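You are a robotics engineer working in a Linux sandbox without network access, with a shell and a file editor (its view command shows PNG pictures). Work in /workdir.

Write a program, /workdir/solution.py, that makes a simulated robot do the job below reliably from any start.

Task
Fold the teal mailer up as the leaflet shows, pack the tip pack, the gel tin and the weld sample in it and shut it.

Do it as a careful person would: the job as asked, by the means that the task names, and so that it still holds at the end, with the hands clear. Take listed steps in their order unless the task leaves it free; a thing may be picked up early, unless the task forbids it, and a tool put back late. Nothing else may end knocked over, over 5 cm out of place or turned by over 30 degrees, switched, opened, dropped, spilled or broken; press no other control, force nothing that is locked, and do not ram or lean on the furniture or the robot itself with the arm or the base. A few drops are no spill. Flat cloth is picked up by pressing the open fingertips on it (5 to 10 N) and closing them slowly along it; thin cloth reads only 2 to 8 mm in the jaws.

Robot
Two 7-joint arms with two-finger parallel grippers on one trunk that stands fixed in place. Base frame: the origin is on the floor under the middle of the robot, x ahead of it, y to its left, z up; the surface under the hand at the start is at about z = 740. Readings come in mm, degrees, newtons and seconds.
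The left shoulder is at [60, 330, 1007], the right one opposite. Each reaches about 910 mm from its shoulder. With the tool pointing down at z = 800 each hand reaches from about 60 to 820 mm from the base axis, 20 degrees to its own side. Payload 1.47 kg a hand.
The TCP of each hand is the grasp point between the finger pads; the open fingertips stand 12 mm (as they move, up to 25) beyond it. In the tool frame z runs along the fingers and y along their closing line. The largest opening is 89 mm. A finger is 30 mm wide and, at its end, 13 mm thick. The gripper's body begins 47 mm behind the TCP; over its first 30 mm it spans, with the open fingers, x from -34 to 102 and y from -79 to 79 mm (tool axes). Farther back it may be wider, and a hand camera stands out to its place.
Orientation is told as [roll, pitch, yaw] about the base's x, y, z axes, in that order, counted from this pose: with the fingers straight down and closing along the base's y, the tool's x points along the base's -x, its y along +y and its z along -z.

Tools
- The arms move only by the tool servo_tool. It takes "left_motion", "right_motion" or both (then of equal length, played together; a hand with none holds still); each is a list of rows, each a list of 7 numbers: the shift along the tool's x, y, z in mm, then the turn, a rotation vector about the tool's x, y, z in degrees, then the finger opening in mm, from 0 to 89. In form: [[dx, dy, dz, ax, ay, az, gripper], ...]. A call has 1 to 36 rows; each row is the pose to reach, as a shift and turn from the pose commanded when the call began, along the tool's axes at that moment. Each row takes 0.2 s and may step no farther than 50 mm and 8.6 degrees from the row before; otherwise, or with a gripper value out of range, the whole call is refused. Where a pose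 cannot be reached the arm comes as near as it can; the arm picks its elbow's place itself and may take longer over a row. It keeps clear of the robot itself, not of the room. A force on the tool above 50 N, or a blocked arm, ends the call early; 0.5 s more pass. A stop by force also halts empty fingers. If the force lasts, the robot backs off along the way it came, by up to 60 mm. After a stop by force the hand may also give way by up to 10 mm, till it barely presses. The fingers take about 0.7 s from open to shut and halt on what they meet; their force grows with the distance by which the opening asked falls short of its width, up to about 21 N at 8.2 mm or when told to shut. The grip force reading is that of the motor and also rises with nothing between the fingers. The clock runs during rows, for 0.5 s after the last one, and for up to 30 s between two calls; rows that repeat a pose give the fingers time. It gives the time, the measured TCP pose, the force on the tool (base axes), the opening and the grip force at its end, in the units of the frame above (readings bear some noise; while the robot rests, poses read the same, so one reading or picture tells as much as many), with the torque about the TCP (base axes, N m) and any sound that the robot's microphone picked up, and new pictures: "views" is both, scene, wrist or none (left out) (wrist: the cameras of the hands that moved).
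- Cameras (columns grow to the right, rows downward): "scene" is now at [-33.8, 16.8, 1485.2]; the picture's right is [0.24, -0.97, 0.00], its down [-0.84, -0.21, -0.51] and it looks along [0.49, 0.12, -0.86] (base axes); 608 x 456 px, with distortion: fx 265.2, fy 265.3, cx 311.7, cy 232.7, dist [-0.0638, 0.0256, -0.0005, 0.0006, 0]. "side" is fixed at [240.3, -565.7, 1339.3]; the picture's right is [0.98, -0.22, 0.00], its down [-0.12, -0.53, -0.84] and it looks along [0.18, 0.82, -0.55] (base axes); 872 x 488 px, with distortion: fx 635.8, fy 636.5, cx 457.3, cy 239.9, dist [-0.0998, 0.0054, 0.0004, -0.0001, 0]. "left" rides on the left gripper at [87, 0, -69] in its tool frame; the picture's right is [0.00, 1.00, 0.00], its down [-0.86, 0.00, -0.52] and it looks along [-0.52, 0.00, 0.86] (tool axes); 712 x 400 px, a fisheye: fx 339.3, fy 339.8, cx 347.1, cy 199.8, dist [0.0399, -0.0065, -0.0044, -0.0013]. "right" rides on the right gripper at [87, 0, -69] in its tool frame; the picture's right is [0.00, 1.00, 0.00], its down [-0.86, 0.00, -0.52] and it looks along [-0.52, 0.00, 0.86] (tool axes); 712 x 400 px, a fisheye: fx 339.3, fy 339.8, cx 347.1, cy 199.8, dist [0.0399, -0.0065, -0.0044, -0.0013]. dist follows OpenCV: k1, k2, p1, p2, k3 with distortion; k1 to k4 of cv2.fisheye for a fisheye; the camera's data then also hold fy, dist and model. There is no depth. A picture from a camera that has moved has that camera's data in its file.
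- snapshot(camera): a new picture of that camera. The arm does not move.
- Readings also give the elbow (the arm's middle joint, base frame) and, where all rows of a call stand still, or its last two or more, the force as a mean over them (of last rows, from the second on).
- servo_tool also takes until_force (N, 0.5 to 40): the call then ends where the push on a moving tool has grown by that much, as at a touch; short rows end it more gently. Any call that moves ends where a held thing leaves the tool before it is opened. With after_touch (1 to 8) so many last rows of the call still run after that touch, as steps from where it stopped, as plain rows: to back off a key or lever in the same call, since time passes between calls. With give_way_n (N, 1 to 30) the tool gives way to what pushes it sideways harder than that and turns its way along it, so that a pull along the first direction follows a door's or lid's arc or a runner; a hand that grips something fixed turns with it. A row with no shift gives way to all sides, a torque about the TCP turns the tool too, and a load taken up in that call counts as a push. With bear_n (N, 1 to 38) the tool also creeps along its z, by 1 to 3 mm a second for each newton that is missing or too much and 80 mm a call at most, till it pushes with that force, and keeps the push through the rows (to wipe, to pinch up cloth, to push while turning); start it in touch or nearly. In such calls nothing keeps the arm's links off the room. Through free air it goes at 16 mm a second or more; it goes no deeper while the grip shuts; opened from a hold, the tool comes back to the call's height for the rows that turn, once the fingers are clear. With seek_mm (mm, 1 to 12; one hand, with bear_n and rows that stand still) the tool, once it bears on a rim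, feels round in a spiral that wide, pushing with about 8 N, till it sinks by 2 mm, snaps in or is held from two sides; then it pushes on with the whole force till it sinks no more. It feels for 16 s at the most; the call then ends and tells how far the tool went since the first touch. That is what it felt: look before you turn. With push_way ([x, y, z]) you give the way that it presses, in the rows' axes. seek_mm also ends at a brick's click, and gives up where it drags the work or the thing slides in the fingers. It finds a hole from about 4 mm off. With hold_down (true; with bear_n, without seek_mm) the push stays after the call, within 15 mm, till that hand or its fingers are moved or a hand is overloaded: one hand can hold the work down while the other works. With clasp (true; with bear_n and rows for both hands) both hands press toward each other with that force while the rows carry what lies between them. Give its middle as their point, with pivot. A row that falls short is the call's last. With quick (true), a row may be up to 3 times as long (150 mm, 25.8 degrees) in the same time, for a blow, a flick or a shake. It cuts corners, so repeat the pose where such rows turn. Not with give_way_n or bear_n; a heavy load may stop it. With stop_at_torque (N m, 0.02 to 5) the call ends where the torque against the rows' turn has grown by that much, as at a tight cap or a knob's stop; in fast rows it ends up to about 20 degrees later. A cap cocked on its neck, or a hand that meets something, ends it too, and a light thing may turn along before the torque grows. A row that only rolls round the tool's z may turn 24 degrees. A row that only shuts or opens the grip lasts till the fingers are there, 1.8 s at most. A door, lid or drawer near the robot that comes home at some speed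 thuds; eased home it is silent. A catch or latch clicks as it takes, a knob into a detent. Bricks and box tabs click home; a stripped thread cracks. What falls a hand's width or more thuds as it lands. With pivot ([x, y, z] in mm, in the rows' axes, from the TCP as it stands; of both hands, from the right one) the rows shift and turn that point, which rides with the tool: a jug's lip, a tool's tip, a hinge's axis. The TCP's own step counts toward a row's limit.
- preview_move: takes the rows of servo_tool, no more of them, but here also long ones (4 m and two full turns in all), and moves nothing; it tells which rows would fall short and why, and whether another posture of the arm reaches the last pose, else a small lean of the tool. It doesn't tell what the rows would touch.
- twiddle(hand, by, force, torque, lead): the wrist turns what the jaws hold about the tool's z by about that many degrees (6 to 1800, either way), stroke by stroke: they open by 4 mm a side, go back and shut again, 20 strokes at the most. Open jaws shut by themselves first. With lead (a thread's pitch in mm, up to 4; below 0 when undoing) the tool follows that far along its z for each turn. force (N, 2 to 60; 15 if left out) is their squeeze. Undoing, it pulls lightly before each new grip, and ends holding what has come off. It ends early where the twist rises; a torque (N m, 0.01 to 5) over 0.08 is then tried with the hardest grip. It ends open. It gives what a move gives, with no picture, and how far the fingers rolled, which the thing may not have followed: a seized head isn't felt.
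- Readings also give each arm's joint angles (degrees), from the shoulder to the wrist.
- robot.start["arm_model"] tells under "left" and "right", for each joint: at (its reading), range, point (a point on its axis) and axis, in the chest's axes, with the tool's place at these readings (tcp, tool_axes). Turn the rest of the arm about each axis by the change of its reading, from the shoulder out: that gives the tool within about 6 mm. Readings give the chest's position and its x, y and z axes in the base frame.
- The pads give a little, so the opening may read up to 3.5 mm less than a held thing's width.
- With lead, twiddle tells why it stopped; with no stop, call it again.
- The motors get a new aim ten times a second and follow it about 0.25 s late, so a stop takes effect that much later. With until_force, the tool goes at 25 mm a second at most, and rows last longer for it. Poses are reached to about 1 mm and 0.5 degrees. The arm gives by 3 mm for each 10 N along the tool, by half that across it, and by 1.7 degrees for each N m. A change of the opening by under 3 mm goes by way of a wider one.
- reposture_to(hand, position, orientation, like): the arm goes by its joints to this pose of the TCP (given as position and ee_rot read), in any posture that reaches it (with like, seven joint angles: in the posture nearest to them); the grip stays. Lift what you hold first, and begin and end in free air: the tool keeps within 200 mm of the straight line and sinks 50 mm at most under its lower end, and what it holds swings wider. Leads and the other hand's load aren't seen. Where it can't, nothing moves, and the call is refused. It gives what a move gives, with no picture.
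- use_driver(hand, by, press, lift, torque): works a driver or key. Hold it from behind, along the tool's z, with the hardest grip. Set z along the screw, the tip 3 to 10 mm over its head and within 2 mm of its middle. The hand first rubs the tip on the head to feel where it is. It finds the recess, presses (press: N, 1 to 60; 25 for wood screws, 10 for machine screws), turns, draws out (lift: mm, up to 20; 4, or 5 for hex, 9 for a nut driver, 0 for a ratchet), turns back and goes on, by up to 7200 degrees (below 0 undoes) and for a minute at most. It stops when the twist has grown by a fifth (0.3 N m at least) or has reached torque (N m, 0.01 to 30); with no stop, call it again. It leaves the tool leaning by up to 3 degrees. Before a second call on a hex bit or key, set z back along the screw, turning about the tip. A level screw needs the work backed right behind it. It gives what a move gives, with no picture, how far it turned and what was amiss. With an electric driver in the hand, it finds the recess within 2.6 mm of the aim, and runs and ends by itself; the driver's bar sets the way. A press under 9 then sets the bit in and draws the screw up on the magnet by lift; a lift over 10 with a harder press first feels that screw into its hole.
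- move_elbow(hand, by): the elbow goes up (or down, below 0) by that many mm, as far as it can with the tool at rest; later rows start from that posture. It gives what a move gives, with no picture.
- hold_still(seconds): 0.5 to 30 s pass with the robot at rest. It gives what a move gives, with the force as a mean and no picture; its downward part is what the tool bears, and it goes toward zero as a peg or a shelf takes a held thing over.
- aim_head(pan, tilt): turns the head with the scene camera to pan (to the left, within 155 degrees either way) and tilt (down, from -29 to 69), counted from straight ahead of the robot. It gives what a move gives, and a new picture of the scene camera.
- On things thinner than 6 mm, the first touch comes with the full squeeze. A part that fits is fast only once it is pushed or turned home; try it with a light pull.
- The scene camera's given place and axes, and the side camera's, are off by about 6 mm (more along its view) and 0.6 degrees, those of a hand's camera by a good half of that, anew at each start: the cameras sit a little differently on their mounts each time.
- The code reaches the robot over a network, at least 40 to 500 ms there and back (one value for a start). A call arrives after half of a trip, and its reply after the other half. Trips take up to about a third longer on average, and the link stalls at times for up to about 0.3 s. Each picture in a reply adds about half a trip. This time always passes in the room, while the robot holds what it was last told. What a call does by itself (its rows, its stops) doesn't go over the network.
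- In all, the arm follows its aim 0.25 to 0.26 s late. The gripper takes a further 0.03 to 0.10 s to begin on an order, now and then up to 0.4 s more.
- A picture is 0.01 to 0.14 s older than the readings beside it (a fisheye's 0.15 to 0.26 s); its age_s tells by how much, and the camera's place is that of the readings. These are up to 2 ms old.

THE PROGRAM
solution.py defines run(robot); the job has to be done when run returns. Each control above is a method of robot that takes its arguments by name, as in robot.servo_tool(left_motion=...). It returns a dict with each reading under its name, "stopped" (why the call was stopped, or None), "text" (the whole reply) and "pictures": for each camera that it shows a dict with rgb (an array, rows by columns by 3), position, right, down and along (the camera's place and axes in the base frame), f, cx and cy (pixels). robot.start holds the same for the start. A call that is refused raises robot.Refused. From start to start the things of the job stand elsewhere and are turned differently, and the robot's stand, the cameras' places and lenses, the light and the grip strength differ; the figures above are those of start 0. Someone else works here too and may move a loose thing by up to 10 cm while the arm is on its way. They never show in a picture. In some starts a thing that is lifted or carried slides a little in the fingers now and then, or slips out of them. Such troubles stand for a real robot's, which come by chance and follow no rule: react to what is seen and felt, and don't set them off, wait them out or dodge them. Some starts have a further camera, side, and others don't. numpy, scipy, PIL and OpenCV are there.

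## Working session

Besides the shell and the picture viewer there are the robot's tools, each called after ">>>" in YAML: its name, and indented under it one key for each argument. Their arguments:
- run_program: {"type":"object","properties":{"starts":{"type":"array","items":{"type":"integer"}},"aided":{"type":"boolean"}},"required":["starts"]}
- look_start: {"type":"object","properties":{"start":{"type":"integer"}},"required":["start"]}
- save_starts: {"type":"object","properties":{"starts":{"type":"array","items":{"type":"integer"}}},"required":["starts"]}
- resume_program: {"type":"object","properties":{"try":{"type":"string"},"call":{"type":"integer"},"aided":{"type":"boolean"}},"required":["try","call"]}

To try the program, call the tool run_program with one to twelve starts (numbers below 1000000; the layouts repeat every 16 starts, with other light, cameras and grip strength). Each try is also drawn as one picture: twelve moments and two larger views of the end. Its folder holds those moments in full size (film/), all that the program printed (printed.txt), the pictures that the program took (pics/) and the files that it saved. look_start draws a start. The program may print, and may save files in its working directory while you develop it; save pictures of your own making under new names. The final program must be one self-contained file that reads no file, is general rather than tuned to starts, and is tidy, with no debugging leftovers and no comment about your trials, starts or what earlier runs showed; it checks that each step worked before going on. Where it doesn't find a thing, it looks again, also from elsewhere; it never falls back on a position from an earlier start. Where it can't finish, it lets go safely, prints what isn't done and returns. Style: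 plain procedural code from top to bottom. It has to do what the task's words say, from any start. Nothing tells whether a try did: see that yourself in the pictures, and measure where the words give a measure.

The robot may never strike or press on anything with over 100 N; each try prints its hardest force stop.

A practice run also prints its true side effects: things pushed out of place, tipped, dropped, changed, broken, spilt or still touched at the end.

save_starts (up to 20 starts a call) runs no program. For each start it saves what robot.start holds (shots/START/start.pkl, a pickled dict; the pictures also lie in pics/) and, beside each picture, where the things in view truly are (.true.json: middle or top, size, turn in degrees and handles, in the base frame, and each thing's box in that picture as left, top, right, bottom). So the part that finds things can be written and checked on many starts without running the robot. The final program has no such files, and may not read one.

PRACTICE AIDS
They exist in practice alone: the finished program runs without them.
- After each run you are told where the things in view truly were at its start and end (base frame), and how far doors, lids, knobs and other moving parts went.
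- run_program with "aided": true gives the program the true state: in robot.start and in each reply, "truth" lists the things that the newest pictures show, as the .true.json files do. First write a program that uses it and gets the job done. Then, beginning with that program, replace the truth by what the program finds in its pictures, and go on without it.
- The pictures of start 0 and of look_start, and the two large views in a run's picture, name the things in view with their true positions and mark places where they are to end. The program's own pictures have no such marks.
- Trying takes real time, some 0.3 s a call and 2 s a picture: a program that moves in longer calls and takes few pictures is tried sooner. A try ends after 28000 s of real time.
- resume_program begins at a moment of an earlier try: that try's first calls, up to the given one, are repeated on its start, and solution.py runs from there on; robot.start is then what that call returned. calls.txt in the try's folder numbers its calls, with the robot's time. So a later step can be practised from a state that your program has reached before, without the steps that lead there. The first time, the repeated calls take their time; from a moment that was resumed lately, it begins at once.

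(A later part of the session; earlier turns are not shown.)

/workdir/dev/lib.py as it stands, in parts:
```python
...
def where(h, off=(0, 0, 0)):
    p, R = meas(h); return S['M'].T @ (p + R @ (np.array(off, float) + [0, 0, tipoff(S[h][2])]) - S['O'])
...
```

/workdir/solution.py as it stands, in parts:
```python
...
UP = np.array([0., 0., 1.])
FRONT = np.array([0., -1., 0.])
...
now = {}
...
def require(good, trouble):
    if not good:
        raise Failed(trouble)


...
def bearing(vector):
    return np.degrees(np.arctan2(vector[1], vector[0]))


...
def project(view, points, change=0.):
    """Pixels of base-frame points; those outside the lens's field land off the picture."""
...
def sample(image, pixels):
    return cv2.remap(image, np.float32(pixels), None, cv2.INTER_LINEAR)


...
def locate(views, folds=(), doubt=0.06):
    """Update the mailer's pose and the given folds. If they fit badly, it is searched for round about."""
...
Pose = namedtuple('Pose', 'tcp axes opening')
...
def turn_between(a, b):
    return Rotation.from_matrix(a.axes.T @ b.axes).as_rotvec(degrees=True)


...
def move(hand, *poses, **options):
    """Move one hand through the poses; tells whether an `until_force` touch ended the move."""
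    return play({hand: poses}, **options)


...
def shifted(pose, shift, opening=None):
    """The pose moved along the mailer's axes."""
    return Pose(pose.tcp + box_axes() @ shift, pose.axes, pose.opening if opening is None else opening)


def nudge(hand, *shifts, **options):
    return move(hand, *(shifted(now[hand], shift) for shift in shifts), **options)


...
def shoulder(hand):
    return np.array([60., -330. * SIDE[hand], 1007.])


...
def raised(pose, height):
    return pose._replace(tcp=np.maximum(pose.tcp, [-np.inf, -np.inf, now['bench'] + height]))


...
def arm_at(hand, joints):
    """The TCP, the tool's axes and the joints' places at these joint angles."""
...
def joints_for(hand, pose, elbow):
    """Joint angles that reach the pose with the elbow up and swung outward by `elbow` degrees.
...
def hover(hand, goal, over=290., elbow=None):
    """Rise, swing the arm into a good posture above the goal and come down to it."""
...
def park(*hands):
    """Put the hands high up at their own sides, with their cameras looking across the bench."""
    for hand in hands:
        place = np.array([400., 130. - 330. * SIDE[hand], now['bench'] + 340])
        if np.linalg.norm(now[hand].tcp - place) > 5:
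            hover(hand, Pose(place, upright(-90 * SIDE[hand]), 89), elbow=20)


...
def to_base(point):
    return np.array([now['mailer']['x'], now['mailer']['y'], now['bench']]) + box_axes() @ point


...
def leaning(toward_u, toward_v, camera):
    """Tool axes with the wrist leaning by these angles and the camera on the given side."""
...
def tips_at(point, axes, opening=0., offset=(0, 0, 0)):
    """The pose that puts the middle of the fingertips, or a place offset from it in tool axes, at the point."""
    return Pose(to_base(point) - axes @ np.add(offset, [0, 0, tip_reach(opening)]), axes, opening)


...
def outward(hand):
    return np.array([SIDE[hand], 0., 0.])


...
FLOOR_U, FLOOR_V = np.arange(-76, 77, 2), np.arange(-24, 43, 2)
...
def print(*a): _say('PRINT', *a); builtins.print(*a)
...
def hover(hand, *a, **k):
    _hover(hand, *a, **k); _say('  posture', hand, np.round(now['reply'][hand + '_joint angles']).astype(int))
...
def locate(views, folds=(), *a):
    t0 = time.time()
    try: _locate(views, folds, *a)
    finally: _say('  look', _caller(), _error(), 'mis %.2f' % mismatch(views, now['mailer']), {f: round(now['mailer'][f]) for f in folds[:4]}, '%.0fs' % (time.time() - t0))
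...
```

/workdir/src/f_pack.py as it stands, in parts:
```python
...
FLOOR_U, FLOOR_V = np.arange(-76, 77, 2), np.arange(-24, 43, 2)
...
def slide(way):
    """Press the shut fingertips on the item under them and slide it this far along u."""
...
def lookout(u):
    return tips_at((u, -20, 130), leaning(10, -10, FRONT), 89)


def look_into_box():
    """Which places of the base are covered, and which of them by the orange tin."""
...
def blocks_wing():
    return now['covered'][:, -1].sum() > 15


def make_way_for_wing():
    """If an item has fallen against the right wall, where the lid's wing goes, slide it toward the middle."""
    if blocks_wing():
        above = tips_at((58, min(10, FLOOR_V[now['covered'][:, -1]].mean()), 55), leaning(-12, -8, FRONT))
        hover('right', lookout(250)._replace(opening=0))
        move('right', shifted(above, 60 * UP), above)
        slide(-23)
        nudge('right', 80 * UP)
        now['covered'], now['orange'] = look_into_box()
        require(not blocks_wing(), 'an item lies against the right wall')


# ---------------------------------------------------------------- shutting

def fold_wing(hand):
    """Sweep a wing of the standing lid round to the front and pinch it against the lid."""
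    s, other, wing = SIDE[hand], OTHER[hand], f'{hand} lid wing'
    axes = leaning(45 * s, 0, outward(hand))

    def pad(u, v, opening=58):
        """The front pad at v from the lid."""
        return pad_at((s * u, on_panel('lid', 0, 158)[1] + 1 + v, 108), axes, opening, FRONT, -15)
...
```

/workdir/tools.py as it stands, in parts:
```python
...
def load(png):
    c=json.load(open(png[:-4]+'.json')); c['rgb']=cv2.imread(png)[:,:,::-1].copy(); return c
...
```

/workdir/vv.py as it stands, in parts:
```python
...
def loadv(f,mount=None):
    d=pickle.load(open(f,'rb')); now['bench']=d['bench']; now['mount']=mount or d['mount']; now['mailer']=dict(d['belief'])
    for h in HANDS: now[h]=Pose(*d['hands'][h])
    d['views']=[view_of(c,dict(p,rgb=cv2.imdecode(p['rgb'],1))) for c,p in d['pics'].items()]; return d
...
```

```bash
cd /workdir && cat src/c_arms.py src/e_fold.py; cat dev/two.py; cat mk
```

```text
# ---------------------------------------------------------------- arms

Pose = namedtuple('Pose', 'tcp axes opening')
FINGERS_DOWN = np.diag([-1., 1., -1.])


def note(reply):
    now['reply'] = reply
    now['clicks'] += len(re.findall('heard.*click', reply['text']))
    return reply


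def wait(seconds):
    note(now['robot'].hold_still(seconds=seconds))


def measured(hand):
    turned = Rotation.from_euler('xyz', now['reply'][hand + '_ee_rot'], degrees=True).as_matrix()
    return Pose(np.array(now['reply'][hand + '_position']), turned @ FINGERS_DOWN, now[hand].opening)


def force_on(hand):
    """The force on the tool in the mailer's axes."""
    return box_axes().T @ now['reply'][hand + '_contact_force']


def gap(hand):
    return now['reply'][hand + '_grip_width']


def turn_between(a, b):
    return Rotation.from_matrix(a.axes.T @ b.axes).as_rotvec(degrees=True)


def play(ways, step=40., spin=8., **options):
    """Take the hands through their lists of poses together, in rows of at most step mm and spin degrees."""
    rows = {hand: [now[hand]] for hand in ways}
    for goals in zip(*ways.values()):
        legs = [(rows[hand][-1], goal) for hand, goal in zip(ways, goals)]
        count = max(max(np.linalg.norm(b.tcp - a.tcp) / step, np.linalg.norm(turn_between(a, b)) / spin)
                    for a, b in legs)
        count = max(1, int(np.ceil(count - 1e-6)))
        for hand, (a, b) in zip(ways, legs):
            for t in np.arange(1, count + 1) / count:
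                turned = Rotation.from_rotvec(t * turn_between(a, b), degrees=True).as_matrix()
                rows[hand].append(Pose(a.tcp + t * (b.tcp - a.tcp), a.axes @ turned,
                                       a.opening + t * (b.opening - a.opening)))
    for first in range(1, len(rows[hand]), 36):
        parts = {hand: rows[hand][first:first + 36] for hand in ways}
        motions = {hand + '_motion': [[*(now[hand].axes.T @ (row.tcp - now[hand].tcp)).tolist(),
                                       *turn_between(now[hand], row).tolist(), float(np.clip(row.opening, 0, 89))]
                                      for row in part] for hand, part in parts.items()}
        reply = note(now['robot'].servo_tool(**motions, **options))
        stop, short = reply['stopped'], 'out of reach' in reply['text']
        for hand, part in parts.items():
            now[hand] = part[-1]
            if stop or short:
                now[hand] = measured(hand)
                miss = np.linalg.norm(now[hand].tcp - part[-1].tcp) + np.linalg.norm(turn_between(now[hand], part[-1]))
                if not stop and miss > 12:
                    raise OutOfReach(f'the {hand} hand cannot reach its place')
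        if stop and 'held thing' in stop:
            row = int(re.search(r'row (\d+)', stop).group(1))
            return play({hand: rows[hand][min(first + row, len(rows[hand]) - 1):] for hand in ways}, 48, 8.4, **options)
        if stop:
            require('as much as was asked' in stop, stop)
            return True
    return False


def move(hand, *poses, **options):
    """Move one hand through the poses; tells whether an `until_force` touch ended the move."""
    return play({hand: poses}, **options)


def grip(hand, *openings):
    move(hand, *(now[hand]._replace(opening=opening) for opening in openings))


def shifted(pose, shift, opening=None):
    """The pose moved along the mailer's axes."""
    return Pose(pose.tcp + box_axes() @ shift, pose.axes, pose.opening if opening is None else opening)


def nudge(hand, *shifts, **options):
    return move(hand, *(shifted(now[hand], shift) for shift in shifts), **options)


def settle(hand):
    """Take out what the arm misses of its commanded place."""
    goal = now[hand].tcp
    for _ in range(3):
        miss = goal - measured(hand).tcp
        if np.linalg.norm(miss) < 0.6:
            break
        move(hand, now[hand]._replace(tcp=now[hand].tcp + miss))


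def bear(hand, force, tolerance=2., lowest=-np.inf):
    """Lower or raise the hand till it presses down with this force, or till its TCP has sunk to the lowest height."""
    stiffness = 3.5
    for _ in range(5):
        before = force_on(hand)[2]
        if abs(force - before) < tolerance or measured(hand).tcp[2] < lowest:
            break
        sink = np.clip((force - before) / stiffness, -5, 4)
        nudge(hand, (0, 0, -sink))
        if min(before, force_on(hand)[2]) > 2 and abs(sink) > 0.8:
            stiffness = np.clip((force_on(hand)[2] - before) / sink, 1.2, 6)


def shoulder(hand):
    return np.array([60., -330. * SIDE[hand], 1007.])


def upright(heading):
    """Fingers down, with the camera's side toward this bearing."""
    return turn(UP, heading + 180) @ FINGERS_DOWN


def tilt_to(fingers):
    """The shortest turn from straight down to this direction."""
    axis = np.cross(-UP, fingers) + [1e-12, 0, 0]
    return turn(axis, np.degrees(np.arctan2(np.linalg.norm(axis), -fingers[2])))


def headings(hand, pose):
    """Bearings of the wrist from the shoulder and of the camera's side, at most half a turn apart."""
    arm = bearing(pose.tcp - 247 * pose.axes[:, 2] - shoulder(hand))
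    return arm, arm + wrap(bearing(tilt_to(pose.axes[:, 2]).T @ pose.axes[:, 0]) - arm)


def raised(pose, height):
    return pose._replace(tcp=np.maximum(pose.tcp, [-np.inf, -np.inf, now['bench'] + height]))


def travel(hand, goal, over=0.):
    """Go up to a height over the bench, across and down, turning the way that the wrist allows."""
    a, b = raised(now[hand], over), raised(goal, over)
    first, last = headings(hand, a)[1], headings(hand, b)[1]
    way = []
    for t in np.linspace(0, 1, int(abs(last - first) // 45) + 2)[1:-1]:
        axes = tilt_to((1 - t) * a.axes[:, 2] + t * b.axes[:, 2]) @ upright(first + t * (last - first))
        way.append(Pose(a.tcp + t * (b.tcp - a.tcp), axes, a.opening + t * (b.opening - a.opening)))
    move(hand, a, *way, b, goal)


def arm_at(hand, joints):
    """The TCP, the tool's axes and the joints' places at these joint angles."""
    start = now['robot'].start
    model, places = start['arm_model'][hand], []
    axes, origin = np.transpose(start['chest axes']), np.array(start['chest position'])
    for axis, point, reading, angle in zip(model['axis'], model['point'], model['at'], joints):
        places.append(origin + axes @ point)
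        axes = axes @ turn(axis, angle - reading)
        origin = places[-1] - axes @ point
    return origin + axes @ model['tcp'], axes @ np.transpose(model['tool_axes']), places


def joints_for(hand, pose, elbow):
    """Joint angles that reach the pose with the elbow up and swung outward by `elbow` degrees.

    The shoulder can take each posture in two ways; the right arm gets the one that lets it stretch out.
    """
    def misfit(joints):
        tcp, axes, places = arm_at(hand, joints)
        reach, upper_arm = places[5] - places[0], places[3] - places[0]
        side = np.cross(UP, reach)
        swing = np.degrees(np.arctan2(upper_arm @ side, upper_arm @ np.cross(reach, side) / np.linalg.norm(reach)))
        return np.r_[tcp - pose.tcp, 3 * turn_between(pose, Pose(tcp, axes, 0)), 0.1 * (swing + SIDE[hand] * elbow)]

    arm, camera = headings(hand, pose)
    low, high = np.transpose(now['robot'].start['arm_model'][hand]['range'])
    guess = np.clip([SIDE[hand] * arm, 15, 0, 120, 0, 45, SIDE[hand] * (arm - camera)], low + 3, high - 3)
    joints = least_squares(misfit, guess, bounds=(low + 2, high - 2), max_nfev=40).x
    twin = np.r_[wrap(joints[0] + 180), -joints[1], wrap(joints[2] + 180), joints[3:]]
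    if hand == 'right':
        return joints if joints[1] > 0 else twin
    return min(joints, twin, key=lambda option: max(abs(option[0]), abs(option[2])))


def reposture(hand, pose, elbow):
    """Swing the arm to the pose by its joints; tells whether the robot found a way."""
    try:
        note(now['robot'].reposture_to(
            hand=hand, position=pose.tcp.tolist(), like=joints_for(hand, pose, elbow).tolist(),
            orientation=Rotation.from_matrix(pose.axes @ FINGERS_DOWN).as_euler('xyz', degrees=True).tolist()))
    except now['robot'].Refused:
        return False
    now[hand] = measured(hand)
    require(not now['reply']['stopped'], now['reply']['stopped'])
    return True


def hover(hand, goal, over=290., elbow=None):
    """Rise, swing the arm into a good posture above the goal and come down to it."""
    elbow = {'left': 5, 'right': 25}[hand] if elbow is None else elbow
    start, above = raised(now[hand], over), raised(goal, over)
    try:
        move(hand, start, start._replace(opening=goal.opening))
    except OutOfReach:
        nearer = start.tcp + 100 * turn(UP, bearing(shoulder(hand) - start.tcp))[:, 0]
        move(hand, Pose(nearer, start.axes, goal.opening))
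    if not reposture(hand, above, elbow):
        travel(hand, above, over)
        reposture(hand, shifted(above, 20 * UP), elbow)
    travel(hand, goal, over)


def park(*hands):
    """Put the hands high up at their own sides, with their cameras looking across the bench."""
    for hand in hands:
        place = np.array([400., 130. - 330. * SIDE[hand], now['bench'] + 340])
        if np.linalg.norm(now[hand].tcp - place) > 5:
            hover(hand, Pose(place, upright(-90 * SIDE[hand]), 89), elbow=20)


# ---------------------------------------------------------------- poses in the mailer's frame

def box_axes():
    return turn(UP, now['mailer']['yaw'])


def to_base(point):
    return np.array([now['mailer']['x'], now['mailer']['y'], now['bench']]) + box_axes() @ point


def to_box(point):
    return box_axes().T @ (point - to_base((0, 0, 0)))


def leaning(toward_u, toward_v, camera):
    """Tool axes with the wrist leaning by these angles and the camera on the given side."""
    z = -np.array([np.tan(np.radians(toward_u)), np.tan(np.radians(toward_v)), 1])
    z /= np.linalg.norm(z)
    y = np.cross(z, camera)
    y /= np.linalg.norm(y)
    return box_axes() @ np.column_stack([np.cross(y, z), y, z])


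def tip_reach(opening):
    """How far the fingertips stand beyond the TCP."""
    return np.sqrt(55 ** 2 - (opening / 2 - 8.1) ** 2) - 29.7


def tips_at(point, axes, opening=0., offset=(0, 0, 0)):
    """The pose that puts the middle of the fingertips, or a place offset from it in tool axes, at the point."""
    return Pose(to_base(point) - axes @ np.add(offset, [0, 0, tip_reach(opening)]), axes, opening)


def pad_at(point, axes, opening, side, along=0.):
    """The pose that puts the pad's end of the finger on the given side at the point."""
    return tips_at(point, axes, opening, (along, np.sign(axes[:, 1] @ box_axes() @ side) * opening / 2, 0))


def push_at(point, axes, way):
    """The pose in which the shut fingertips, pushing along `way`, touch a panel whose middle plane is at the point."""
    x, y, _ = abs(axes.T @ box_axes() @ way)
    return tips_at(point - np.multiply(way, 15 * x + 7 * y + CARD / 2), axes)


def face(hinge, flat, angle, radius):
    """A point on the outer face of a panel that is folded up by the angle."""
    return polar(polar(hinge, flat, angle, radius), flat, angle - 90, CARD / 2)


# ---------------------------------------------------------------- holding the mailer

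def outward(hand):
    return np.array([SIDE[hand], 0., 0.])


def facing(hand):
    """A camera side toward the front that the hand's wrist can take."""
    return (-0.36, -1, 0) if hand == 'left' else FRONT


def stands(fold, least, most=180):
    require(least <= now['mailer'][fold] <= most, f"the {fold} stands at {now['mailer'][fold]:.0f} degrees")


def press_on(hand, u, v, axes, opening=0., force=22.):
    """Hold the card down with the fingertips."""
    low = min((axes @ [x, y, 0])[2] for x in (-13, 13) for y in (-opening / 2 - 6, opening / 2 + 6))
    touch = tips_at((u, v, CARD - low), axes, opening)
    move(hand, shifted(touch, 70 * UP))
    require(not move(hand, shifted(touch, 6 * UP), step=5, until_force=6), 'something is under the holding hand')
    move(hand, shifted(touch, -3 * UP), step=3)
    bear(hand, force, 3)
    now['mailer']['base'] = 0


def flap_holder(hand, u=132):
    """Where and how the hand holds its own side flap down."""
    return u * SIDE[hand], -19, leaning(18 * SIDE[hand], 9, (SIDE[hand], 0.5, 0)), 40


def base_holder(hand, v=-13):
    """Where and how the hand holds the base down between the walls, clear of the ears."""
    return 43 * SIDE[hand], v, leaning(10 * SIDE[hand], 0, facing(hand)), 0


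def hover_to_hold(hand, u, v, axes, opening, height=150, **options):
    hover(hand, tips_at((u, v, height), axes, opening), **options)


def lift_off(hand, height=150):
    opening = now[hand].opening + 8 * (now[hand].opening > 0)
    move(hand, now[hand]._replace(opening=opening), shifted(now[hand], height * UP, opening))


def wall_pinch(hand, lean, height, opening):
    return tips_at((89.7 * SIDE[hand], -29, height), leaning(0, lean, FRONT), opening)


def pinch_wall(hand, lean):
    """Hold the box by its finished side wall."""
    move(hand, wall_pinch(hand, lean, 85, 30))
    met = move(hand, wall_pinch(hand, lean, 35, 30), step=5, until_force=6)
    require(not met or now[hand].tcp[2] < wall_pinch(hand, lean, 45, 30).tcp[2], 'a finger met the side wall')
    move(hand, wall_pinch(hand, lean, 35, 15), wall_pinch(hand, lean, 35, 0))
    grip(hand, 0)
    require(6 < gap(hand) < 15, f'the {hand} wall is not in the fingers')
    bear(hand, 5)


def leave_wall(hand):
    grip(hand, 15, 30, 30)
    nudge(hand, 45 * UP, (100 * SIDE[hand], -20, 100))


def catch_edge(hand, edge, away, axes, opening, force):
    """Set the outer finger on the bench beside a free edge and press its pad on that edge.

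    Returns the place that the pad is commanded to.
    """
    move(hand, pad_at(edge + 8 * away + 50 * UP, axes, opening, away))
    require(not move(hand, pad_at(edge + 8 * away + 4 * UP, axes, opening, away), step=5, until_force=6),
            'something lies beside the edge')
    settle(hand)
    nudge(hand, -4 * UP, step=2)
    bear(hand, 3, 1.2)
    for count, inward in enumerate((4, 4, 3, 2, 2, 2, 2, 2, 2)):
        nudge(hand, -inward * away - np.clip(1 - force_on(hand)[2] / 4, -0.3, 1) * UP, step=2)
        if count and force_on(hand) @ away > force:
            return to_box(now[hand].tcp - pad_at((0, 0, 0), axes, opening, away).tcp + to_base((0, 0, 0)))
    raise Failed('the edge is not to be felt')


# ---------------------------------------------------------------- front wall, back wall and ears

def set_crease(hand):
    """Keep a wall pressed far over for a while, which lessens its spring-back. Any lower, its ears would bend back."""
    for _ in range(2):
        bear(hand, 14, 1.5, tips_at((0, 0, 24), now[hand].axes).tcp[2])
        wait(3)


def raise_front():
    """Tip the base up about the back crease to get hold of the front wall, then lay it down at the work place."""
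    camera, back_hinge = (-1, 0, 0), np.array([45, 51.5, 0])
    axes, holder = leaning(0, -6, camera), (45, 80, leaning(-30, 15, -FRONT), 0)
    hover('right', pad_at((45, -118, 130), axes, 50, FRONT))
    hover_to_hold('left', *holder, elbow=35)
    look()
    if now['mailer']['front wall'] > 35:
        return
    press_on('left', *holder, 20)
    if now['mailer']['back wall'] < 7:
        pad = catch_edge('right', back_hinge + 161 * FRONT, FRONT, axes, 50, 7)
        radius = (pad - back_hinge) @ FRONT
        move('right', *(pad_at(polar(pad - radius * FRONT, FRONT, angle, radius), axes, 50, FRONT)
                        for angle in range(2, 51, 2)))
        nudge('right', (0, -30, 10))

    axes, back_hinge = leaning(0, 0, camera), back_hinge + [0, 1.5, 0]
    move('right', *(pad_at((45, -119, z), axes, 89, FRONT) for z in (120, 18)))
    move('right', *(pad_at(polar(back_hinge, FRONT, angle, 158) - 22 * UP, axes, 89, FRONT)
                    for angle in range(15, 55, 3)))
    crease = polar(back_hinge, FRONT, 48, 103)
    move('right', tips_at(crease + [0, -1, 12], axes, 60),
         *(tips_at(crease + 6 * UP, axes, opening) for opening in (20, 0, 0, 0)), step=8)
    require(1.2 < gap('right') < 12, 'the front wall is not in the fingers')
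    nudge('left', 120 * UP, (-80, 0, 160))
    now['mailer'].update({'front wall': 44, 'back wall': 19}, **now['work place'])
    move('right', *(tips_at((45, -66, z), leaning(0, 0, camera)) for z in (25, 5)), step=8, spin=2)
    grip('right', 15, 50, 50)
    nudge('right', (0, -10, 70), (0, -20, 130))
    look('base', 'front wall', 'back wall')
    stands('front wall', 30)


def fold_front():
    """Push the front wall far past upright, so that it springs back to upright."""
    hinge, holder = (60, -51.5, CARD / 2), (-54, 33, leaning(0, 20, -FRONT), 40)

    def push(angle):
        axes = leaning(0, np.interp(angle, [60, 120], [0, -10]), (-1, 0, 0))
        return tips_at(face(hinge, FRONT, angle, 46) + np.interp(angle, [40, 90], [18, 9]) * FRONT, axes)

    hover_to_hold('left', *holder, elbow=35)
    hover('right', shifted(push(45), (0, -15, 95)))
    look('base', 'front wall', 'back wall')
    press_on('left', *holder)
    look('front wall')
    first = now['mailer']['front wall'] - 3
    move('right', *(shifted(push(first), (0, -18, z)) for z in (50, -4)))
    move('right', *(push(angle) for angle in np.linspace(first, 156, 12)))
    set_crease('right')
    move('right', *(push(angle) for angle in range(150, 59, -10)))
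    nudge('right', (0, -15, 100))
    lift_off('left')
    now['mailer'].update({'front wall': 86, 'left front ear': -16, 'right front ear': -16})
    look('base', 'front wall', 'back wall')
    stands('front wall', 74)


def fold_back():
    """Raise the lid with the back wall, then slide down and push the wall far past upright."""
    hinge, flat = (30, 51.5, CARD / 2), -FRONT

    def push(place, angle):
        axes = leaning(-10, np.interp(angle, [30, 90], [0, 25]), (-1, 0, 0))
        return tips_at(np.maximum(place + 9 * flat, [-np.inf, -np.inf, 4]), axes)

    def under_edge(angle):
        below = 25 * np.sin(np.radians(angle)) + max(0, 60 - angle) / 4
        return push(polar(hinge, flat, angle, 205) - below * UP, angle)

    def on_face(*places):
        return [push(face(hinge, flat, angle, radius), angle + 30 * (radius < 100)) for angle, radius in places]

    hover_to_hold('right', *flap_holder('right', 183))
    hover('left', raised(shifted(under_edge(20), 20 * flat), 280))
    look('base', 'back wall')
    press_on('right', *flap_holder('right', 183))
    look('back wall', 'lid')
    first = min(now['mailer']['back wall'], 60)
    move('left', raised(shifted(under_edge(first), 20 * flat), 200), shifted(under_edge(first), 20 * flat))
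    move('left', *(under_edge(angle) for angle in np.linspace(first, 65, 10)))
    move('left', *on_face(*((angle, np.interp(angle, [70, 100], [178, 160])) for angle in range(70, 131, 5))))
    move('left', *on_face((120, 160), (110, 160), (105, 160)))
    move('left', *on_face((103, 85)), step=20)
    move('left', *on_face(*((angle, 85) for angle in range(105, 141, 5)), (141, 70), (143, 55), (148, 50), (150, 50)))
    set_crease('left')
    move('left', *on_face((140, 50), (130, 50), *((angle, 55) for angle in range(120, 79, -10)), (70, 65)))
    nudge('left', (0, 40, 200))
    lift_off('right')
    now['mailer'].update({'back wall': 86, 'left back ear': -7, 'right back ear': -7})
    look('back wall', 'lid')
    stands('back wall', 74)


def push_ear(hand, end, first, last, height, axes_at):
    """Sweep an ear inward about its upright crease. `end` is -1 at the front and 1 at the back."""
    s = SIDE[hand]

    def push(angle):
        cos, sin = np.cos(np.radians(angle)), np.sin(np.radians(angle))
        radius = np.interp(angle, [40, 85, 95, 125], [42, 31, 31, 40])
        point = (s * (90 + radius * cos), end * (52.5 - radius * sin), height)
        return push_at(point, axes_at(angle), (-s * sin, -end * cos, 0))

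    travel(hand, shifted(push(first), (20 * s, end * max(0, -first - 30), 30)), 100)
    move(hand, *(push(angle) for angle in np.linspace(first, last, int(last - first) // 10 + 1)))
    wait(2)
    move(hand, *(push(angle) for angle in np.linspace(last, min(last, 95), 6)))
    nudge(hand, (25 * s, 0, 0), (60 * s, -10, 60), (60 * s, -10, 100))


def fold_ears(hand):
    """Turn both ears of the hand's side inward. The other hand comes down well before the lid and holds the base."""
    s, other = SIDE[hand], OTHER[hand]
    back, front = f'{hand} back ear', f'{hand} front ear'
    under_wing, behind = leaning(38 * s, 0, outward(hand)), leaning(25 * s, -21, facing(hand))
    hover_to_hold(other, *base_holder(other, -35), 170)
    hover(hand, tips_at((165 * s, 70, 100), under_wing))
    look(back, front)
    nudge(other, -85 * UP)
    press_on(other, *base_holder(other))
    if now['mailer'][back] < 25:
        push_ear(hand, 1, -30, 80, 22, lambda angle: under_wing)
        now['mailer'][back] = 42
    hover(hand, tips_at((170 * s, 0, 120), behind), elbow=35 if hand == 'right' else 0)
    look(back)
    if now['mailer'][back] < 76:
        push_ear(hand, 1, min(now['mailer'][back] - 25, 30), 148, 18, lambda angle: behind)
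    if now['mailer'][front] < 76:
        push_ear(hand, -1, min(now['mailer'][front] - 22, 30), 148, 16,
                 lambda angle: leaning(s * np.interp(angle, [20, 90], [30, 15]), 0, facing(hand)))
    lift_off(other, 170)
    now['mailer'].update({back: 85, front: 85})
    look(back, front, 'front wall', 'back wall')
    stands(back, 68)
    stands(front, 70)


def square_walls():
    """Push the front and back walls upright again, so that the ears lie low for the side walls."""
    front, back = leaning(-15, 0, facing('left')), leaning(-10, 0, facing('left'))
    hover_to_hold('right', *flap_holder('right', 183))
    hover('left', push_at((-60, -75, 130), front, -FRONT))
    look()
    press_on('right', *flap_holder('right', 183))
    move('left', push_at((-60, -75, 90), front, -FRONT), push_at((-60, -72, 42), front, -FRONT))
    move('left', push_at((-60, -47, 42), front, -FRONT), step=8)
    wait(2)
    move('left', push_at((-60, -70, 42), front, -FRONT), step=8)
    behind = on_panel('lid', 0, 260)[1] + 30
    move('left', shifted(now['left'], 100 * UP),
         *(push_at((-40, v, z), back, FRONT) for v, z in ((-60, 250), (behind, 250), (behind, 195))))
    move('left', push_at((-40, 33, 195), back, FRONT), step=15)
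    wait(2)
    move('left', push_at((-40, 95, 195), back, FRONT), step=15)
    move('left', push_at((-40, 95, 260), back, FRONT), push_at((-170, 0, 260), back, FRONT))
    lift_off('right')
    look('front wall', 'back wall', 'lid')
    stands('front wall', 76)
    stands('back wall', 78)


# ---------------------------------------------------------------- side walls

def outer_pad(hand, u, z, lean, opening):
    return pad_at((u * SIDE[hand], -10, z), leaning(lean * SIDE[hand], 0, FRONT), opening, outward(hand))


def inner_pad(hand, u, z, lean, opening):
    return pad_at((u * SIDE[hand], -10, z), leaning(lean * SIDE[hand], 0, FRONT), opening, -outward(hand))


def raise_side(hand):
    """Curl the side flap's end off the bench, get hold of it and stand the outer wall up."""
    away = outward(hand)

    def on_arc(hinge, angle, radius):
        u, _, z = polar(hinge, (1, 0, 0), angle, radius)
        return u, z

    pad = catch_edge(hand, 215 * away + [0, -10, 0], away, leaning(6 * SIDE[hand], 0, FRONT), 40, 4.5)
    hinge, radius = (153.2, 0, pad[2]), abs(pad[0]) - 153.2
    move(hand, *(outer_pad(hand, *on_arc(hinge, angle, radius), 6 + angle / 6, 40) for angle in range(3, 67, 3)))
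    wait(2)
    move(hand, *(outer_pad(hand, *on_arc(hinge, angle, radius + slack), lean, 40)
                 for angle, slack, lean in ((62, 8, 17), (45, 14, 18), (25, 14, 20))),
         outer_pad(hand, 222, 8, 20, 40), step=10)
    move(hand, *(outer_pad(hand, u, z, 20, 40)
                 for u, z in ((203, 8), (192, 20), (182, 31), (172, 37), (166, 39))), step=8)
    move(hand, *(outer_pad(hand, 166, 39, 20, opening) for opening in (30, 20, 10, 0, 0, 0)))
    require(1.2 < gap(hand) < 7, f'the {hand} flap is not in the fingers')

    def holding(angle):
        lean = np.interp(angle, [10, 90], [20, 5])
        return outer_pad(hand, *on_arc(polar((94.6, 0, CARD / 2), (1, 0, 0), angle, 58), 90 - lean, 33), lean, 0)

    move(hand, *(holding(angle) for angle in range(10, 96, 5)))
    wait(2)
    move(hand, *(holding(angle) for angle in range(90, 54, -5)))
    grip(hand, 16, 16)
    nudge(hand, 13 * away + 50 * UP, 55 * away + 50 * UP)
    now['mailer'].update({f'{hand} outer wall': 54, f'{hand} wall top': 13, f'{hand} inner wall': 3})


def bend_over(hand):
    """Push the side flap upright, tip its end over the ears and press the wall's top flat."""
    move(hand, *(inner_pad(hand, *place) for place in (
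        (190, 125, 15, 10), (185, 76, 15, 10), (150, 74, 20, 30), (125, 78, 20, 40), (101, 80, 20, 50))), step=15)
    move(hand, *(inner_pad(hand, u, z, 20, 55) for u, z in ((91, 73), (86, 67), (84, 62))), step=3)
    bear(hand, 17)
    move(hand, *(inner_pad(hand, u, z, 20, 55) for u, z in ((82, 61), (70, 61), (55, 61))), step=4)


def lock_side(hand):
    """Pinch the inner wall against the outer one and stroke it down into its slot."""
    axes = leaning(0, 0, FRONT)
    move(hand, *(outer_pad(hand, *place) for place in (
        (97, 45, 20, 47), (97, 39, 12, 43), (98, 35, 3, 38), (100, 30, -7, 31))), step=5, spin=3)
    move(hand, *(outer_pad(hand, 98, 29, -8, opening) for opening in (25, 19, 13, 7, 7)))
    move(hand, *[tips_at((90 * SIDE[hand], -10, 30), axes, 4)] * 2, spin=3)
    require(6 < gap(hand) < 16, f'the {hand} wall is not doubled in the fingers')
    height = measured(hand).tcp[2]
    for _ in range(10):
        if not now['clicks'] and force_on(hand)[2] < 32 and measured(hand).tcp[2] > height - 15:
            nudge(hand, -3 * UP, step=2)
    move(hand, *[measured(hand)._replace(opening=25)] * 2)
    move(hand, tips_at((90 * SIDE[hand], -10, 75), axes, 25))
    now['mailer'].update({f'{hand} outer wall': 90, f'{hand} wall top': 80, f'{hand} inner wall': 100})


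def press_top(hand):
    """Press on the doubled wall, harder and harder till its tab clicks home."""
    move(hand, *[outer_pad(hand, 90, 75, 6, 0)] * 3)
    require(gap(hand) < 4 or now['clicks'], f'the {hand} wall has sprung open')
    move(hand, outer_pad(hand, 90, 63, 6, 0), step=5)
    bear(hand, 12)
    for force in (19, 26, 32):
        if not now['clicks']:
            bear(hand, force)
    move(hand, outer_pad(hand, 90, 90, 6, 0), outer_pad(hand, 130, 140, 6, 60))


def fold_side(hand):
    """Fold one side wall. The other hand holds its own flap, or its wall once that is done."""
    other, outer, inner = OTHER[hand], f'{hand} outer wall', f'{hand} inner wall'
    if other in now['locked']:
        hover(other, wall_pinch(other, 0, 130, 30))
    else:
        hover_to_hold(other, *flap_holder(other))
    hover(hand, outer_pad(hand, 210, 140, 6, 40))
    look()
    if other in now['locked']:
        pinch_wall(other, 0)
    else:
        press_on(other, *flap_holder(other))
    look()
    if now['mailer'][outer] < 28:
        raise_side(hand)
        look(outer)
        stands(outer, 28)
    if now['mailer'][inner] < 45:
        bend_over(hand)
        lock_side(hand)
    elif now['mailer'][outer] < 80:
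        move(hand, *(outer_pad(hand, u, z, 20, 60) for u, z in ((150, 110), (150, 32), (125, 38), (105, 45))), step=15)
        lock_side(hand)
    press_top(hand)
    if other in now['locked']:
        leave_wall(other)
    else:
        lift_off(other)
    look(outer)
    stands(outer, 75)
    require(now['clicks'], f'the tab of the {hand} wall did not click')
    now['locked'].add(hand)



_lay_in = lay_in; _forced = set()
_PLANS = {403: {'tip pack': ('drop', 63), 'weld sample': ('near', 128, 90)},
          356: {'gel tin': ('drop', 62), 'weld sample': ('drop', 42)},
          325: {'gel tin': ('near', 124, 25), 'weld sample': ('drop', 64)},
          478: {'tip pack': ('near', 128, -30), 'gel tin': ('drop', 70)}}
def lay_in(name):
    x = [t for t in now['robot'].start['truth'] if t['name'] == 'teal mailer'][0]['centre'][0]
    plan = _PLANS[min(_PLANS, key=lambda k: abs(k - x))].get(name)
    if name in _forced or not plan: return _lay_in(name)
    _forced.add(name); item = ITEMS[name]
    nudge('right', (max(0, 250 - to_box(now['right'].tcp)[0]), 0, 0))
    travel('right', tips_at((250, -10, 90), leaning(0, 0, FRONT)))
    holds(name); del now['picked at']; _say('FORCE', name, plan)
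    if plan[0] == 'drop':
        travel('right', tips_at((plan[1], -4, 90), leaning(4, -2, FRONT)))
        grip('right', item.held + 15); wait(1); grip('right', 0)
    else:
        _, u, v = plan; axes = leaning(0, 0, FRONT)
        travel('right', tips_at((230, v, 90), axes)); move('right', tips_at((230, v, item.grasp_height + 2), axes, item.held)._replace(opening=0), step=8, until_force=5)
        grip('right', item.held + 12); nudge('right', 80 * UP)
        side = 1 if v > 57 else -1; axes = leaning(35, 15 * side, (0, side, 0))
        hover('right', tips_at((228, v, 40), axes), elbow=50); slide(u - 230); nudge('right', (90, 0, 80))
    raise Failed('forced')
_into = look_into_box
def look_into_box():
    r = _into(); _say('INBOX', r[0].sum(), r[1].sum(), r[0][:, -1].sum(), {n[:3]: (to_box(np.array(t['centre'], float)).round().astype(int).tolist(), round(wrap(t['yaw'] - now['mailer']['yaw'])), t['tilt']) for n, t in _D['truth'].items() if n in ITEMS}); return r
#!/bin/bash
cd /workdir; printf '%s\n' "$(cat src/*.py "${@/#/dev/}")" > solution.py; python3 -m py_compile solution.py
```

```bash
cd /workdir && python3 - <<'E'
p='src/f_pack.py'; s=open(p).read()
a=s.index('def make_way_for_wing'); b=s.index('# ---------------------------------------------------------------- shutting')
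s=s[:a]+'''def make_way_for_wing():
    """If an item has fallen against the right wall, where the lid's wing goes, slide it toward the middle.

    The left hand stands as a stop at the left wall, lest the box slide along.
    """
    if blocks_wing():
        stop = tips_at((-111, -22, 30), leaning(-25, -15, outward('left')), 40)
        above = tips_at((58, min(10, FLOOR_V[now['covered'][:, -1]].mean()), 55), leaning(-12, -8, FRONT))
        hover('left', shifted(stop, (-40, -25, 40)))
        move('left', shifted(stop, (-15, 0, 0)), stop, step=10)
        hover('right', lookout(250)._replace(opening=0))
        move('right', shifted(above, 60 * UP), above)
        slide(-25)
        nudge('right', 80 * UP)
        nudge('left', (-40, -25, 40))
        park('left')
        now['covered'], now['orange'] = look_into_box()
        require(not blocks_wing(), 'an item lies against the right wall')


'''+s[b:]
open(p,'w').write(s)
E
./mk && awk 'length>120' solution.py; grep -h INBOX runs/075_*/log.txt | cut -c1-170; cat vv.py; cat src/d_survey.py
```

```text
INBOX 635 0 33 {'tip': ([61, -3, 11], -89, 0), 'gel': ([173, 203, 9], -16, 0), 'wel': ([232, 285, 9], -105, 0)}
INBOX 669 0 34 {'tip': ([62, -2, 11], -89, 0), 'gel': ([192, 205, 9], -15, 0), 'wel': ([250, 288, 9], -104, 0)}
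INBOX 655 0 34 {'tip': ([62, -2, 11], -89, 0), 'gel': ([215, 202, 9], -15, 0), 'wel': ([273, 285, 9], -104, 0)}
INBOX 655 0 33 {'tip': ([62, -2, 11], -89, 0), 'gel': ([238, 203, 9], -15, 0), 'wel': ([295, 286, 9], -104, 0)}
INBOX 0 0 0 {'tip': ([127, -34, 8], -90, 0), 'gel': ([274, 112, 9], 13, 0), 'wel': ([326, 215, 9], -21, 0)}
INBOX 766 0 0 {'tip': ([-43, 3, 11], -90, 0), 'gel': ([274, 112, 9], 13, 0), 'wel': ([326, 215, 9], -21, 0)}
INBOX 1232 431 0 {'tip': ([-42, 4, 11], -90, 0), 'gel': ([22, -16, 12], 131, 180), 'wel': ([326, 214, 9], -21, 0)}
INBOX 1650 377 0 {'tip': ([-43, 4, 11], -90, 0), 'gel': ([23, -16, 12], 130, 180), 'wel': ([-9, 8, 24], 90, 27)}
INBOX 801 0 0 {'tip': ([-42, 1, 11], -91, 0), 'gel': ([217, 201, 9], -76, 0), 'wel': ([337, 155, 9], -85, 0)}
INBOX 1289 403 24 {'tip': ([-43, 1, 11], -91, 0), 'gel': ([60, -3, 12], -7, 0), 'wel': ([337, 155, 9], -85, 0)}
INBOX 1385 471 0 {'tip': ([-42, 1, 11], -91, 0), 'gel': ([38, -3, 12], -6, 0), 'wel': ([338, 155, 9], -85, 0)}
INBOX 1543 71 0 {'tip': ([-42, 0, 11], -91, 0), 'gel': ([38, -3, 12], -6, 0), 'wel': ([41, -1, 30], -91, 0)}
INBOX 790 0 0 {'tip': ([-41, 0, 11], -94, 0), 'gel': ([275, 313, 9], -78, 0), 'wel': ([287, 117, 9], -32, 0)}
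INBOX 769 0 0 {'tip': ([-41, 1, 11], -94, 0), 'gel': ([122, 24, 9], -5, 0), 'wel': ([287, 116, 9], -32, 0)}
INBOX 1392 472 0 {'tip': ([-41, 1, 11], -94, 0), 'gel': ([43, -2, 12], 53, 0), 'wel': ([287, 116, 9], -32, 0)}
INBOX 1625 449 29 {'tip': ([-41, 1, 11], -94, 0), 'gel': ([38, -2, 12], 53, 0), 'wel': ([74, -7, 22], 90, 40)}
INBOX 1801 477 23 {'tip': ([-41, 0, 11], -94, 0), 'gel': ([19, -1, 12], 52, 0), 'wel': ([61, -6, 12], 85, 0)}
INBOX 1842 479 0 {'tip': ([-41, 1, 11], -94, 0), 'gel': ([3, 0, 12], 55, 0), 'wel': ([44, -5, 12], 83, 0)}
import pickle,glob,time,sys,os
exec(''.join(open(f).read() for f in sorted(glob.glob('/workdir/src/*.py'))))
np.set_printoptions(precision=1,suppress=True,linewidth=200)
def loadv(f,mount=None):
    d=pickle.load(open(f,'rb')); now['bench']=d['bench']; now['mount']=mount or d['mount']; now['mailer']=dict(d['belief'])
    for h in HANDS: now[h]=Pose(*d['hands'][h])
    d['views']=[view_of(c,dict(p,rgb=cv2.imdecode(p['rgb'],1))) for c,p in d['pics'].items()]; return d
def rundir(r,s): return glob.glob('/workdir/runs/%03d_start%d'%(r,s))[0]
def cp(r,s,name): return pickle.load(open(rundir(r,s)+'/cp_%s.pkl'%name,'rb'))
def draw(view,state,k=1.):
    im=cv2.resize(view['rgb'][:,:,::-1],None,fx=k,fy=k,interpolation=cv2.INTER_CUBIC); fr=panel_frames(state); pl,px,_=seen_edges(view,folded_edges(fr)); vis=in_sight(view,fr,pl); hit=np.zeros(len(px)); hit[nearest_edges(view,fr,3)[0]]=1; px=px[vis]; hit=hit[vis]
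    for p,h in zip(px,hit):
        if abs(p).max()<900: cv2.circle(im,tuple(int(x) for x in (p+.5)*k),1,(0,255,255) if h>.3 else (255,0,255),-1)
    return im
def grid(ims,cols,out='/workdir/tmp/a.png'):
    ims=[cv2.cvtColor(i,cv2.COLOR_GRAY2BGR) if i.ndim==2 else i for i in ims]
    h=max(i.shape[0] for i in ims); w=max(i.shape[1] for i in ims); ims=[cv2.copyMakeBorder(i,0,h-i.shape[0],0,w-i.shape[1],0) for i in ims]
    while len(ims)%cols: ims.append(ims[0]*0)
    cv2.imwrite(out,np.vstack([np.hstack(ims[i:i+cols]) for i in range(0,len(ims),cols)]))
def label(im,t): im=np.ascontiguousarray(im); cv2.putText(im,str(t),(4,14),0,.45,(255,255,0),1); return im
def mapim(a): return np.ascontiguousarray(np.swapaxes(a,0,1)[::-1,::-1])
# ---------------------------------------------------------------- survey and placing

CELL = 3.
CELLS = np.stack(np.meshgrid(np.arange(120., 900, CELL), np.arange(-480., 780, CELL), [0.]), -1)[:, :, 0]
MID_BENCH = (abs(CELLS[..., 0] - 450) < 200) & (abs(CELLS[..., 1] - 100) < 380)
BLANK_MIDDLE = np.array([0., 30., 0.])


def take_views(*cameras):
    wait(0.5)
    return [view_of(camera, now['robot'].snapshot(camera=camera)['pictures'][camera]) for camera in cameras]


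def from_above(view, layer, height=0.):
    """A layer of the view, laid onto the grid of cells at this height over the bench."""
    return sample(view[layer], project(view, CELLS + (now['bench'] + height) * UP))


def find_blank():
    """Search for the flat blank around the largest teal patch on the bench. Returns the views that show it."""
    for pan, y in ((None, None), (25, 380), (5, 130)):
        if pan:
            note(now['robot'].aim_head(pan=pan, tilt=57))
            hover('left', Pose(np.array([380., y, now['bench'] + 330]), upright(0), 89))
        views = take_views('scene', *HANDS)
        teal = np.uint8(sum(from_above(view, 'teal') for view in views) > 0.7)
        count, labels, stats, _ = cv2.connectedComponentsWithStats(cv2.erode(teal, np.ones((9, 9))))
        if count > 1:
            x, y, _ = CELLS[labels == 1 + stats[1:, cv2.CC_STAT_AREA].argmax()].mean(0)
            state = search_pose(views, dict.fromkeys(PANELS, 0.) | {'x': x, 'y': y, 'yaw': 0.}, 100, 180)
            now['mailer'] = refine(views, state, POSE, (16, 10, 6))
            if mismatch(views, now['mailer']) < 0.12:
                return views
    raise Failed('the mailer is not to be seen')


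def feel_bench():
    """Measure the bench's height by touching the blank."""
    middle = to_base(BLANK_MIDDLE)
    hover('left', Pose(middle + 70 * UP, upright(0), 0))
    require(nudge('left', (0, 0, -90), step=2.5, until_force=4), 'the bench is not to be felt')
    now['bench'] = measured('left').tcp[2] - tip_reach(0) - CARD
    nudge('left', (0, 0, 60))


def survey():
    """Find the blank, and learn from it how the cameras sit on their mounts."""
    now['mount'] = {camera: np.zeros(6) for camera in ('scene', *HANDS)}
    find_blank()
    feel_bench()
    park('left')
    views = find_blank()
    for hand, s in SIDE.items():
        for heading, place in ((0, (20, -60 * s, 130)), (0, (70, -110 * s, 250)), (100 * s, (0, -80 * s, 250))):
            hover(hand, Pose(to_base(BLANK_MIDDLE) + place, turn((1, 0, 0), 20 * s) @ upright(heading), 89))
            views += take_views(hand)
        park(hand)
    now['mailer'] = refine(views, now['mailer'], POSE, (16, 10, 6, 4, 3), ('scene', *HANDS))
    require(mismatch(views, now['mailer']) < 0.03, 'the views of the blank do not agree')


def colours(view, height=0.):
    """Per cell: warmth (0 for grey), brightness and redness, all 1 on bare wood; and how unlike wood its colour is."""
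    rgb = from_above(view, 'smooth', height) + 6
    colour, redness = np.log(rgb[..., [0, 2]] / rgb[..., [1]]), rgb[..., 0] - rgb[..., 1]
    bare = MID_BENCH & (from_above(view, 'teal', height) < -0.3)
    require(bare.any(), 'the bench is not to be seen')
    wood = np.median(colour[bare], 0)
    return (colour @ wood / (wood @ wood), rgb[..., 1] / np.median(rgb[bare, 1]), redness / np.median(redness[bare]),
            np.linalg.norm(colour - wood, axis=-1))


def choose_work_place():
    """The blank's pose that suits both arms and leaves room around it on the bench."""
    view = take_views('scene')[0]
    free = cv2.medianBlur(np.uint8((abs(colours(view)[0] - 1) < 0.4) | (from_above(view, 'teal') > 0.3)), 7)
    room = CELL * (cv2.distanceTransform(free, cv2.DIST_L2, 5) - cv2.distanceTransform(1 - free, cv2.DIST_L2, 5))
    needed = np.vstack([EDGE_PLACE, [(u, v, 0) for u in (-270, -240, 240) for v in (-40, 0, 40)]])

    def cost(place):
        points = needed @ turn(UP, place['yaw']).T + [place['x'], place['y'], 0]
        clearance = sample(room, ((points - CELLS[0, 0]) / CELL)[None, :, :2]).min()
        left, right = (np.hypot(*([place['x'], place['y']] - shoulder(hand)[:2])) for hand in HANDS)
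        strain = max(0, 325 - left) + max(0, right - 695)
        return 5 * max(0, 22 - clearance) + 3 * strain + np.hypot(place['x'] - 380, place['y'] - 245)

    return min(({'x': x, 'y': y, 'yaw': bearing([x, y, 0] - shoulder('left')) - 92}
                for x in np.arange(350., 460, 5) for y in np.arange(180., 300, 5)), key=cost)


def drag_pose(hand, shift, angle, height):
    spun = turn(UP, angle)
    axes = spun @ turn((1, 0, 0), 12 * SIDE[hand]) @ upright(0)
    tips = to_base(BLANK_MIDDLE) + shift + spun @ [0, -100 * SIDE[hand], CARD + 1.3 + height]
    return Pose(tips - tip_reach(0) * axes[:, 2], axes, 0)


def drag(shift, angle):
    """Slide and turn the flat blank under the fingertips of both hands, which it follows with some lag."""
    def at(hand, t, height):
        return drag_pose(hand, shift * (1.3 * t - 0.15), angle * 1.4 * (t - 0.5), height)

    play({hand: [at(hand, 0, 40)] for hand in HANDS})
    play({hand: [at(hand, 0, 3)] for hand in HANDS}, step=10)
    play({hand: [at(hand, 0, 0)] for hand in HANDS}, step=3)
    for t in (0, 1 / 3, 2 / 3):
        for hand in HANDS:
            bear(hand, 6)
        goals = {hand: [at(hand, t + 1 / 3, (now[hand].tcp - at(hand, t, 0).tcp)[2])] for hand in HANDS}
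        for _ in range(4):
            if not play(goals, step=2, spin=1.2, until_force=12):
                break
    play({hand: [shifted(now[hand], 20 * UP), shifted(now[hand], 150 * UP)] for hand in HANDS})
    x, y, _ = to_base(BLANK_MIDDLE) + shift - turn(UP, angle) @ box_axes() @ BLANK_MIDDLE
    now['mailer'].update(x=x, y=y, yaw=wrap(now['mailer']['yaw'] + angle))


def place_blank():
    """Drag the blank to the work place. It is brought near before it is turned far."""
    goal = now['work place'] = choose_work_place()
    middle = [goal['x'], goal['y'], now['bench']] + turn(UP, goal['yaw']) @ BLANK_MIDDLE
    for hand in HANDS:
        hover(hand, drag_pose(hand, 0, 0, 150))
    for _ in range(20):
        locate(take_views(*HANDS))
        shift, angle = middle - to_base(BLANK_MIDDLE), wrap(goal['yaw'] - now['mailer']['yaw'])
        distance = np.linalg.norm(shift)
        if distance < 16 and abs(angle) < 5:
            return
        drag(shift * min(1, 70 / distance), np.clip(angle, -32, 32) if distance < 70 else 0)
    raise Failed('the blank does not follow the fingers')
```

```bash
cd /workdir && cat > tmp/chk.py <<'E'
exec(open('/workdir/vv.py').read())
import types
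for d0 in sorted(glob.glob('runs/074_start*')):
    out=[]
    for f in sorted(glob.glob(d0+'/v*has_arrived*.pkl')+glob.glob(d0+'/v*look_into*.pkl')+glob.glob(d0+'/v*covered*.pkl')):
        d=loadv(f); view=d['views'][0]
        try: locate([view])
        except Exception as e: out.append(str(e)); continue
        floor = np.array([[to_base((u, v, 10)) for u in FLOOR_U] for v in FLOOR_V])
        wall = np.array([[to_base((u, 50, z)) for u in range(-60, 61, 4)] for z in range(25, 50, 4)])
        fh, wh = (sample(view['hue'], project(view, p)) for p in (floor, wall))
        c=fh<0.55*np.median(wh); cols=np.where(c.sum(0)>15)[0]
        out.append((int(c.sum()),int(c[:,-1].sum()),int(FLOOR_U[cols.max()]) if len(cols) else None))
    print(d0,out,flush=True)
st=pickle.load(open(sorted(glob.glob('shots/*/start.pkl'))[0],'rb'))
now['robot']=types.SimpleNamespace(start=st); now['bench']=740
for x,y in ((380,245),(350,200),(450,200),(420,280),(395,232)):
    now['mailer'].update(x=x,y=y,yaw=bearing([x,y,0]-shoulder('left'))-92)
    stop = tips_at((-111, -22, 30), leaning(-25, -15, outward('left')), 40)
    for p in (raised(shifted(stop,(-40,-25,40)),290),stop):
        j=joints_for('left',p,5); t,a,_=arm_at('left',j); print(x,y,j,round(np.linalg.norm(t-p.tcp),1),round(np.linalg.norm(turn_between(p,Pose(t,a,0))),1))
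print(st['arm_model']['left']['range'])
E
timeout 200 python3 tmp/chk.py; python3 -m pyflakes solution.py; wc -l solution.py
```

```text
runs/074_start116 [(0, 0, None), (781, 0, -22), (1406, 0, 66), (1939, 0, 66)]
runs/074_start120 [(788, 0, -22), (785, 0, -22), (1406, 0, 66), (1911, 0, 66)]
runs/074_start126 [(748, 0, -22), (1392, 0, 64), (1371, 0, 64), (1895, 0, 66)]
runs/074_start135 [(637, 34, 76), (1265, 34, 76), (1755, 34, 76)]
runs/074_start144 [(830, 1, -22), (837, 1, -22), (1450, 1, 64), (1946, 1, 66)]
runs/074_start146 [(765, 0, -22), (783, 0, -22), (1434, 0, 66), (1936, 0, 64)]
runs/074_start149 [(764, 0, -20), (1393, 0, 64), (1899, 10, 72)]
runs/074_start150 [(787, 0, -22), (1434, 0, 64), (1561, 0, 66), (1560, 0, 66), (1551, 0, 66), (1550, 0, 66)]
runs/074_start151 [(739, 0, -22), (1358, 0, 64), (1355, 0, 64), (1353, 0, 64), (1838, 0, 64)]
runs/074_start152 [(771, 0, -22), (753, 0, -22), (770, 0, -22), (762, 0, -22), (1397, 0, 64), (1964, 0, 64)]
runs/074_start153 [(0, 0, None), (775, 1, -22), (1386, 0, 66), (1390, 0, 66), (1865, 0, 66)]
runs/074_start154 [(759, 0, -22), (757, 0, -24), (757, 0, -26), (761, 0, -26), (749, 0, -26), (1390, 0, 64), (1887, 0, 64)]
380 245 [-23.1 -24.7  -8.8 132.6  23.4  81.8  33.6] 0.0 0.0
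380 245 [ 53.9  -3.2 -74.  153.3  41.9  39.2  14.3] 0.0 0.0
350 200 [-16.3 -26.4  -8.2 133.9  23.1  83.   32.3] 0.0 0.0
350 200 [ 49.1  -5.6 -61.6 155.5  38.9  38.4  15.1] 0.0 0.0
450 200 [ -2.3 -13.8 -17.  123.5  24.7  75.9  40.3] 0.0 0.0
450 200 [-37.8  10.6  28.2 140.8  40.6  37.4  22.1] 0.0 0.0
420 280 [-23.9 -20.4 -11.  129.3  24.   79.1  36.6] 0.0 0.0
420 280 [-78.5   5.6  54.5 148.5  40.9  37.8  18. ] 0.0 0.0
395 232 [-18.3 -22.3  -9.9 130.8  23.8  80.2  35.3] 0.0 0.0
395 232 [-83.3   3.6  66.4 150.6  42.2  38.7  15.8] 0.0 0.0
[[-175.0, 175.0], [-116.0, 118.0], [-175.0, 175.0], [-3.0, 181.0], [-175.0, 175.0], [-95.0, 178.0], [-175.0, 175.0]]
1581 solution.py
python3.13: No module named pyflakes
```

```bash
cd /workdir && cp -r src keep/src_076 && cp solution.py keep/final_076.py && grep -c "_say\|truth\|pickle\|open(" solution.py
```

```text
0
```

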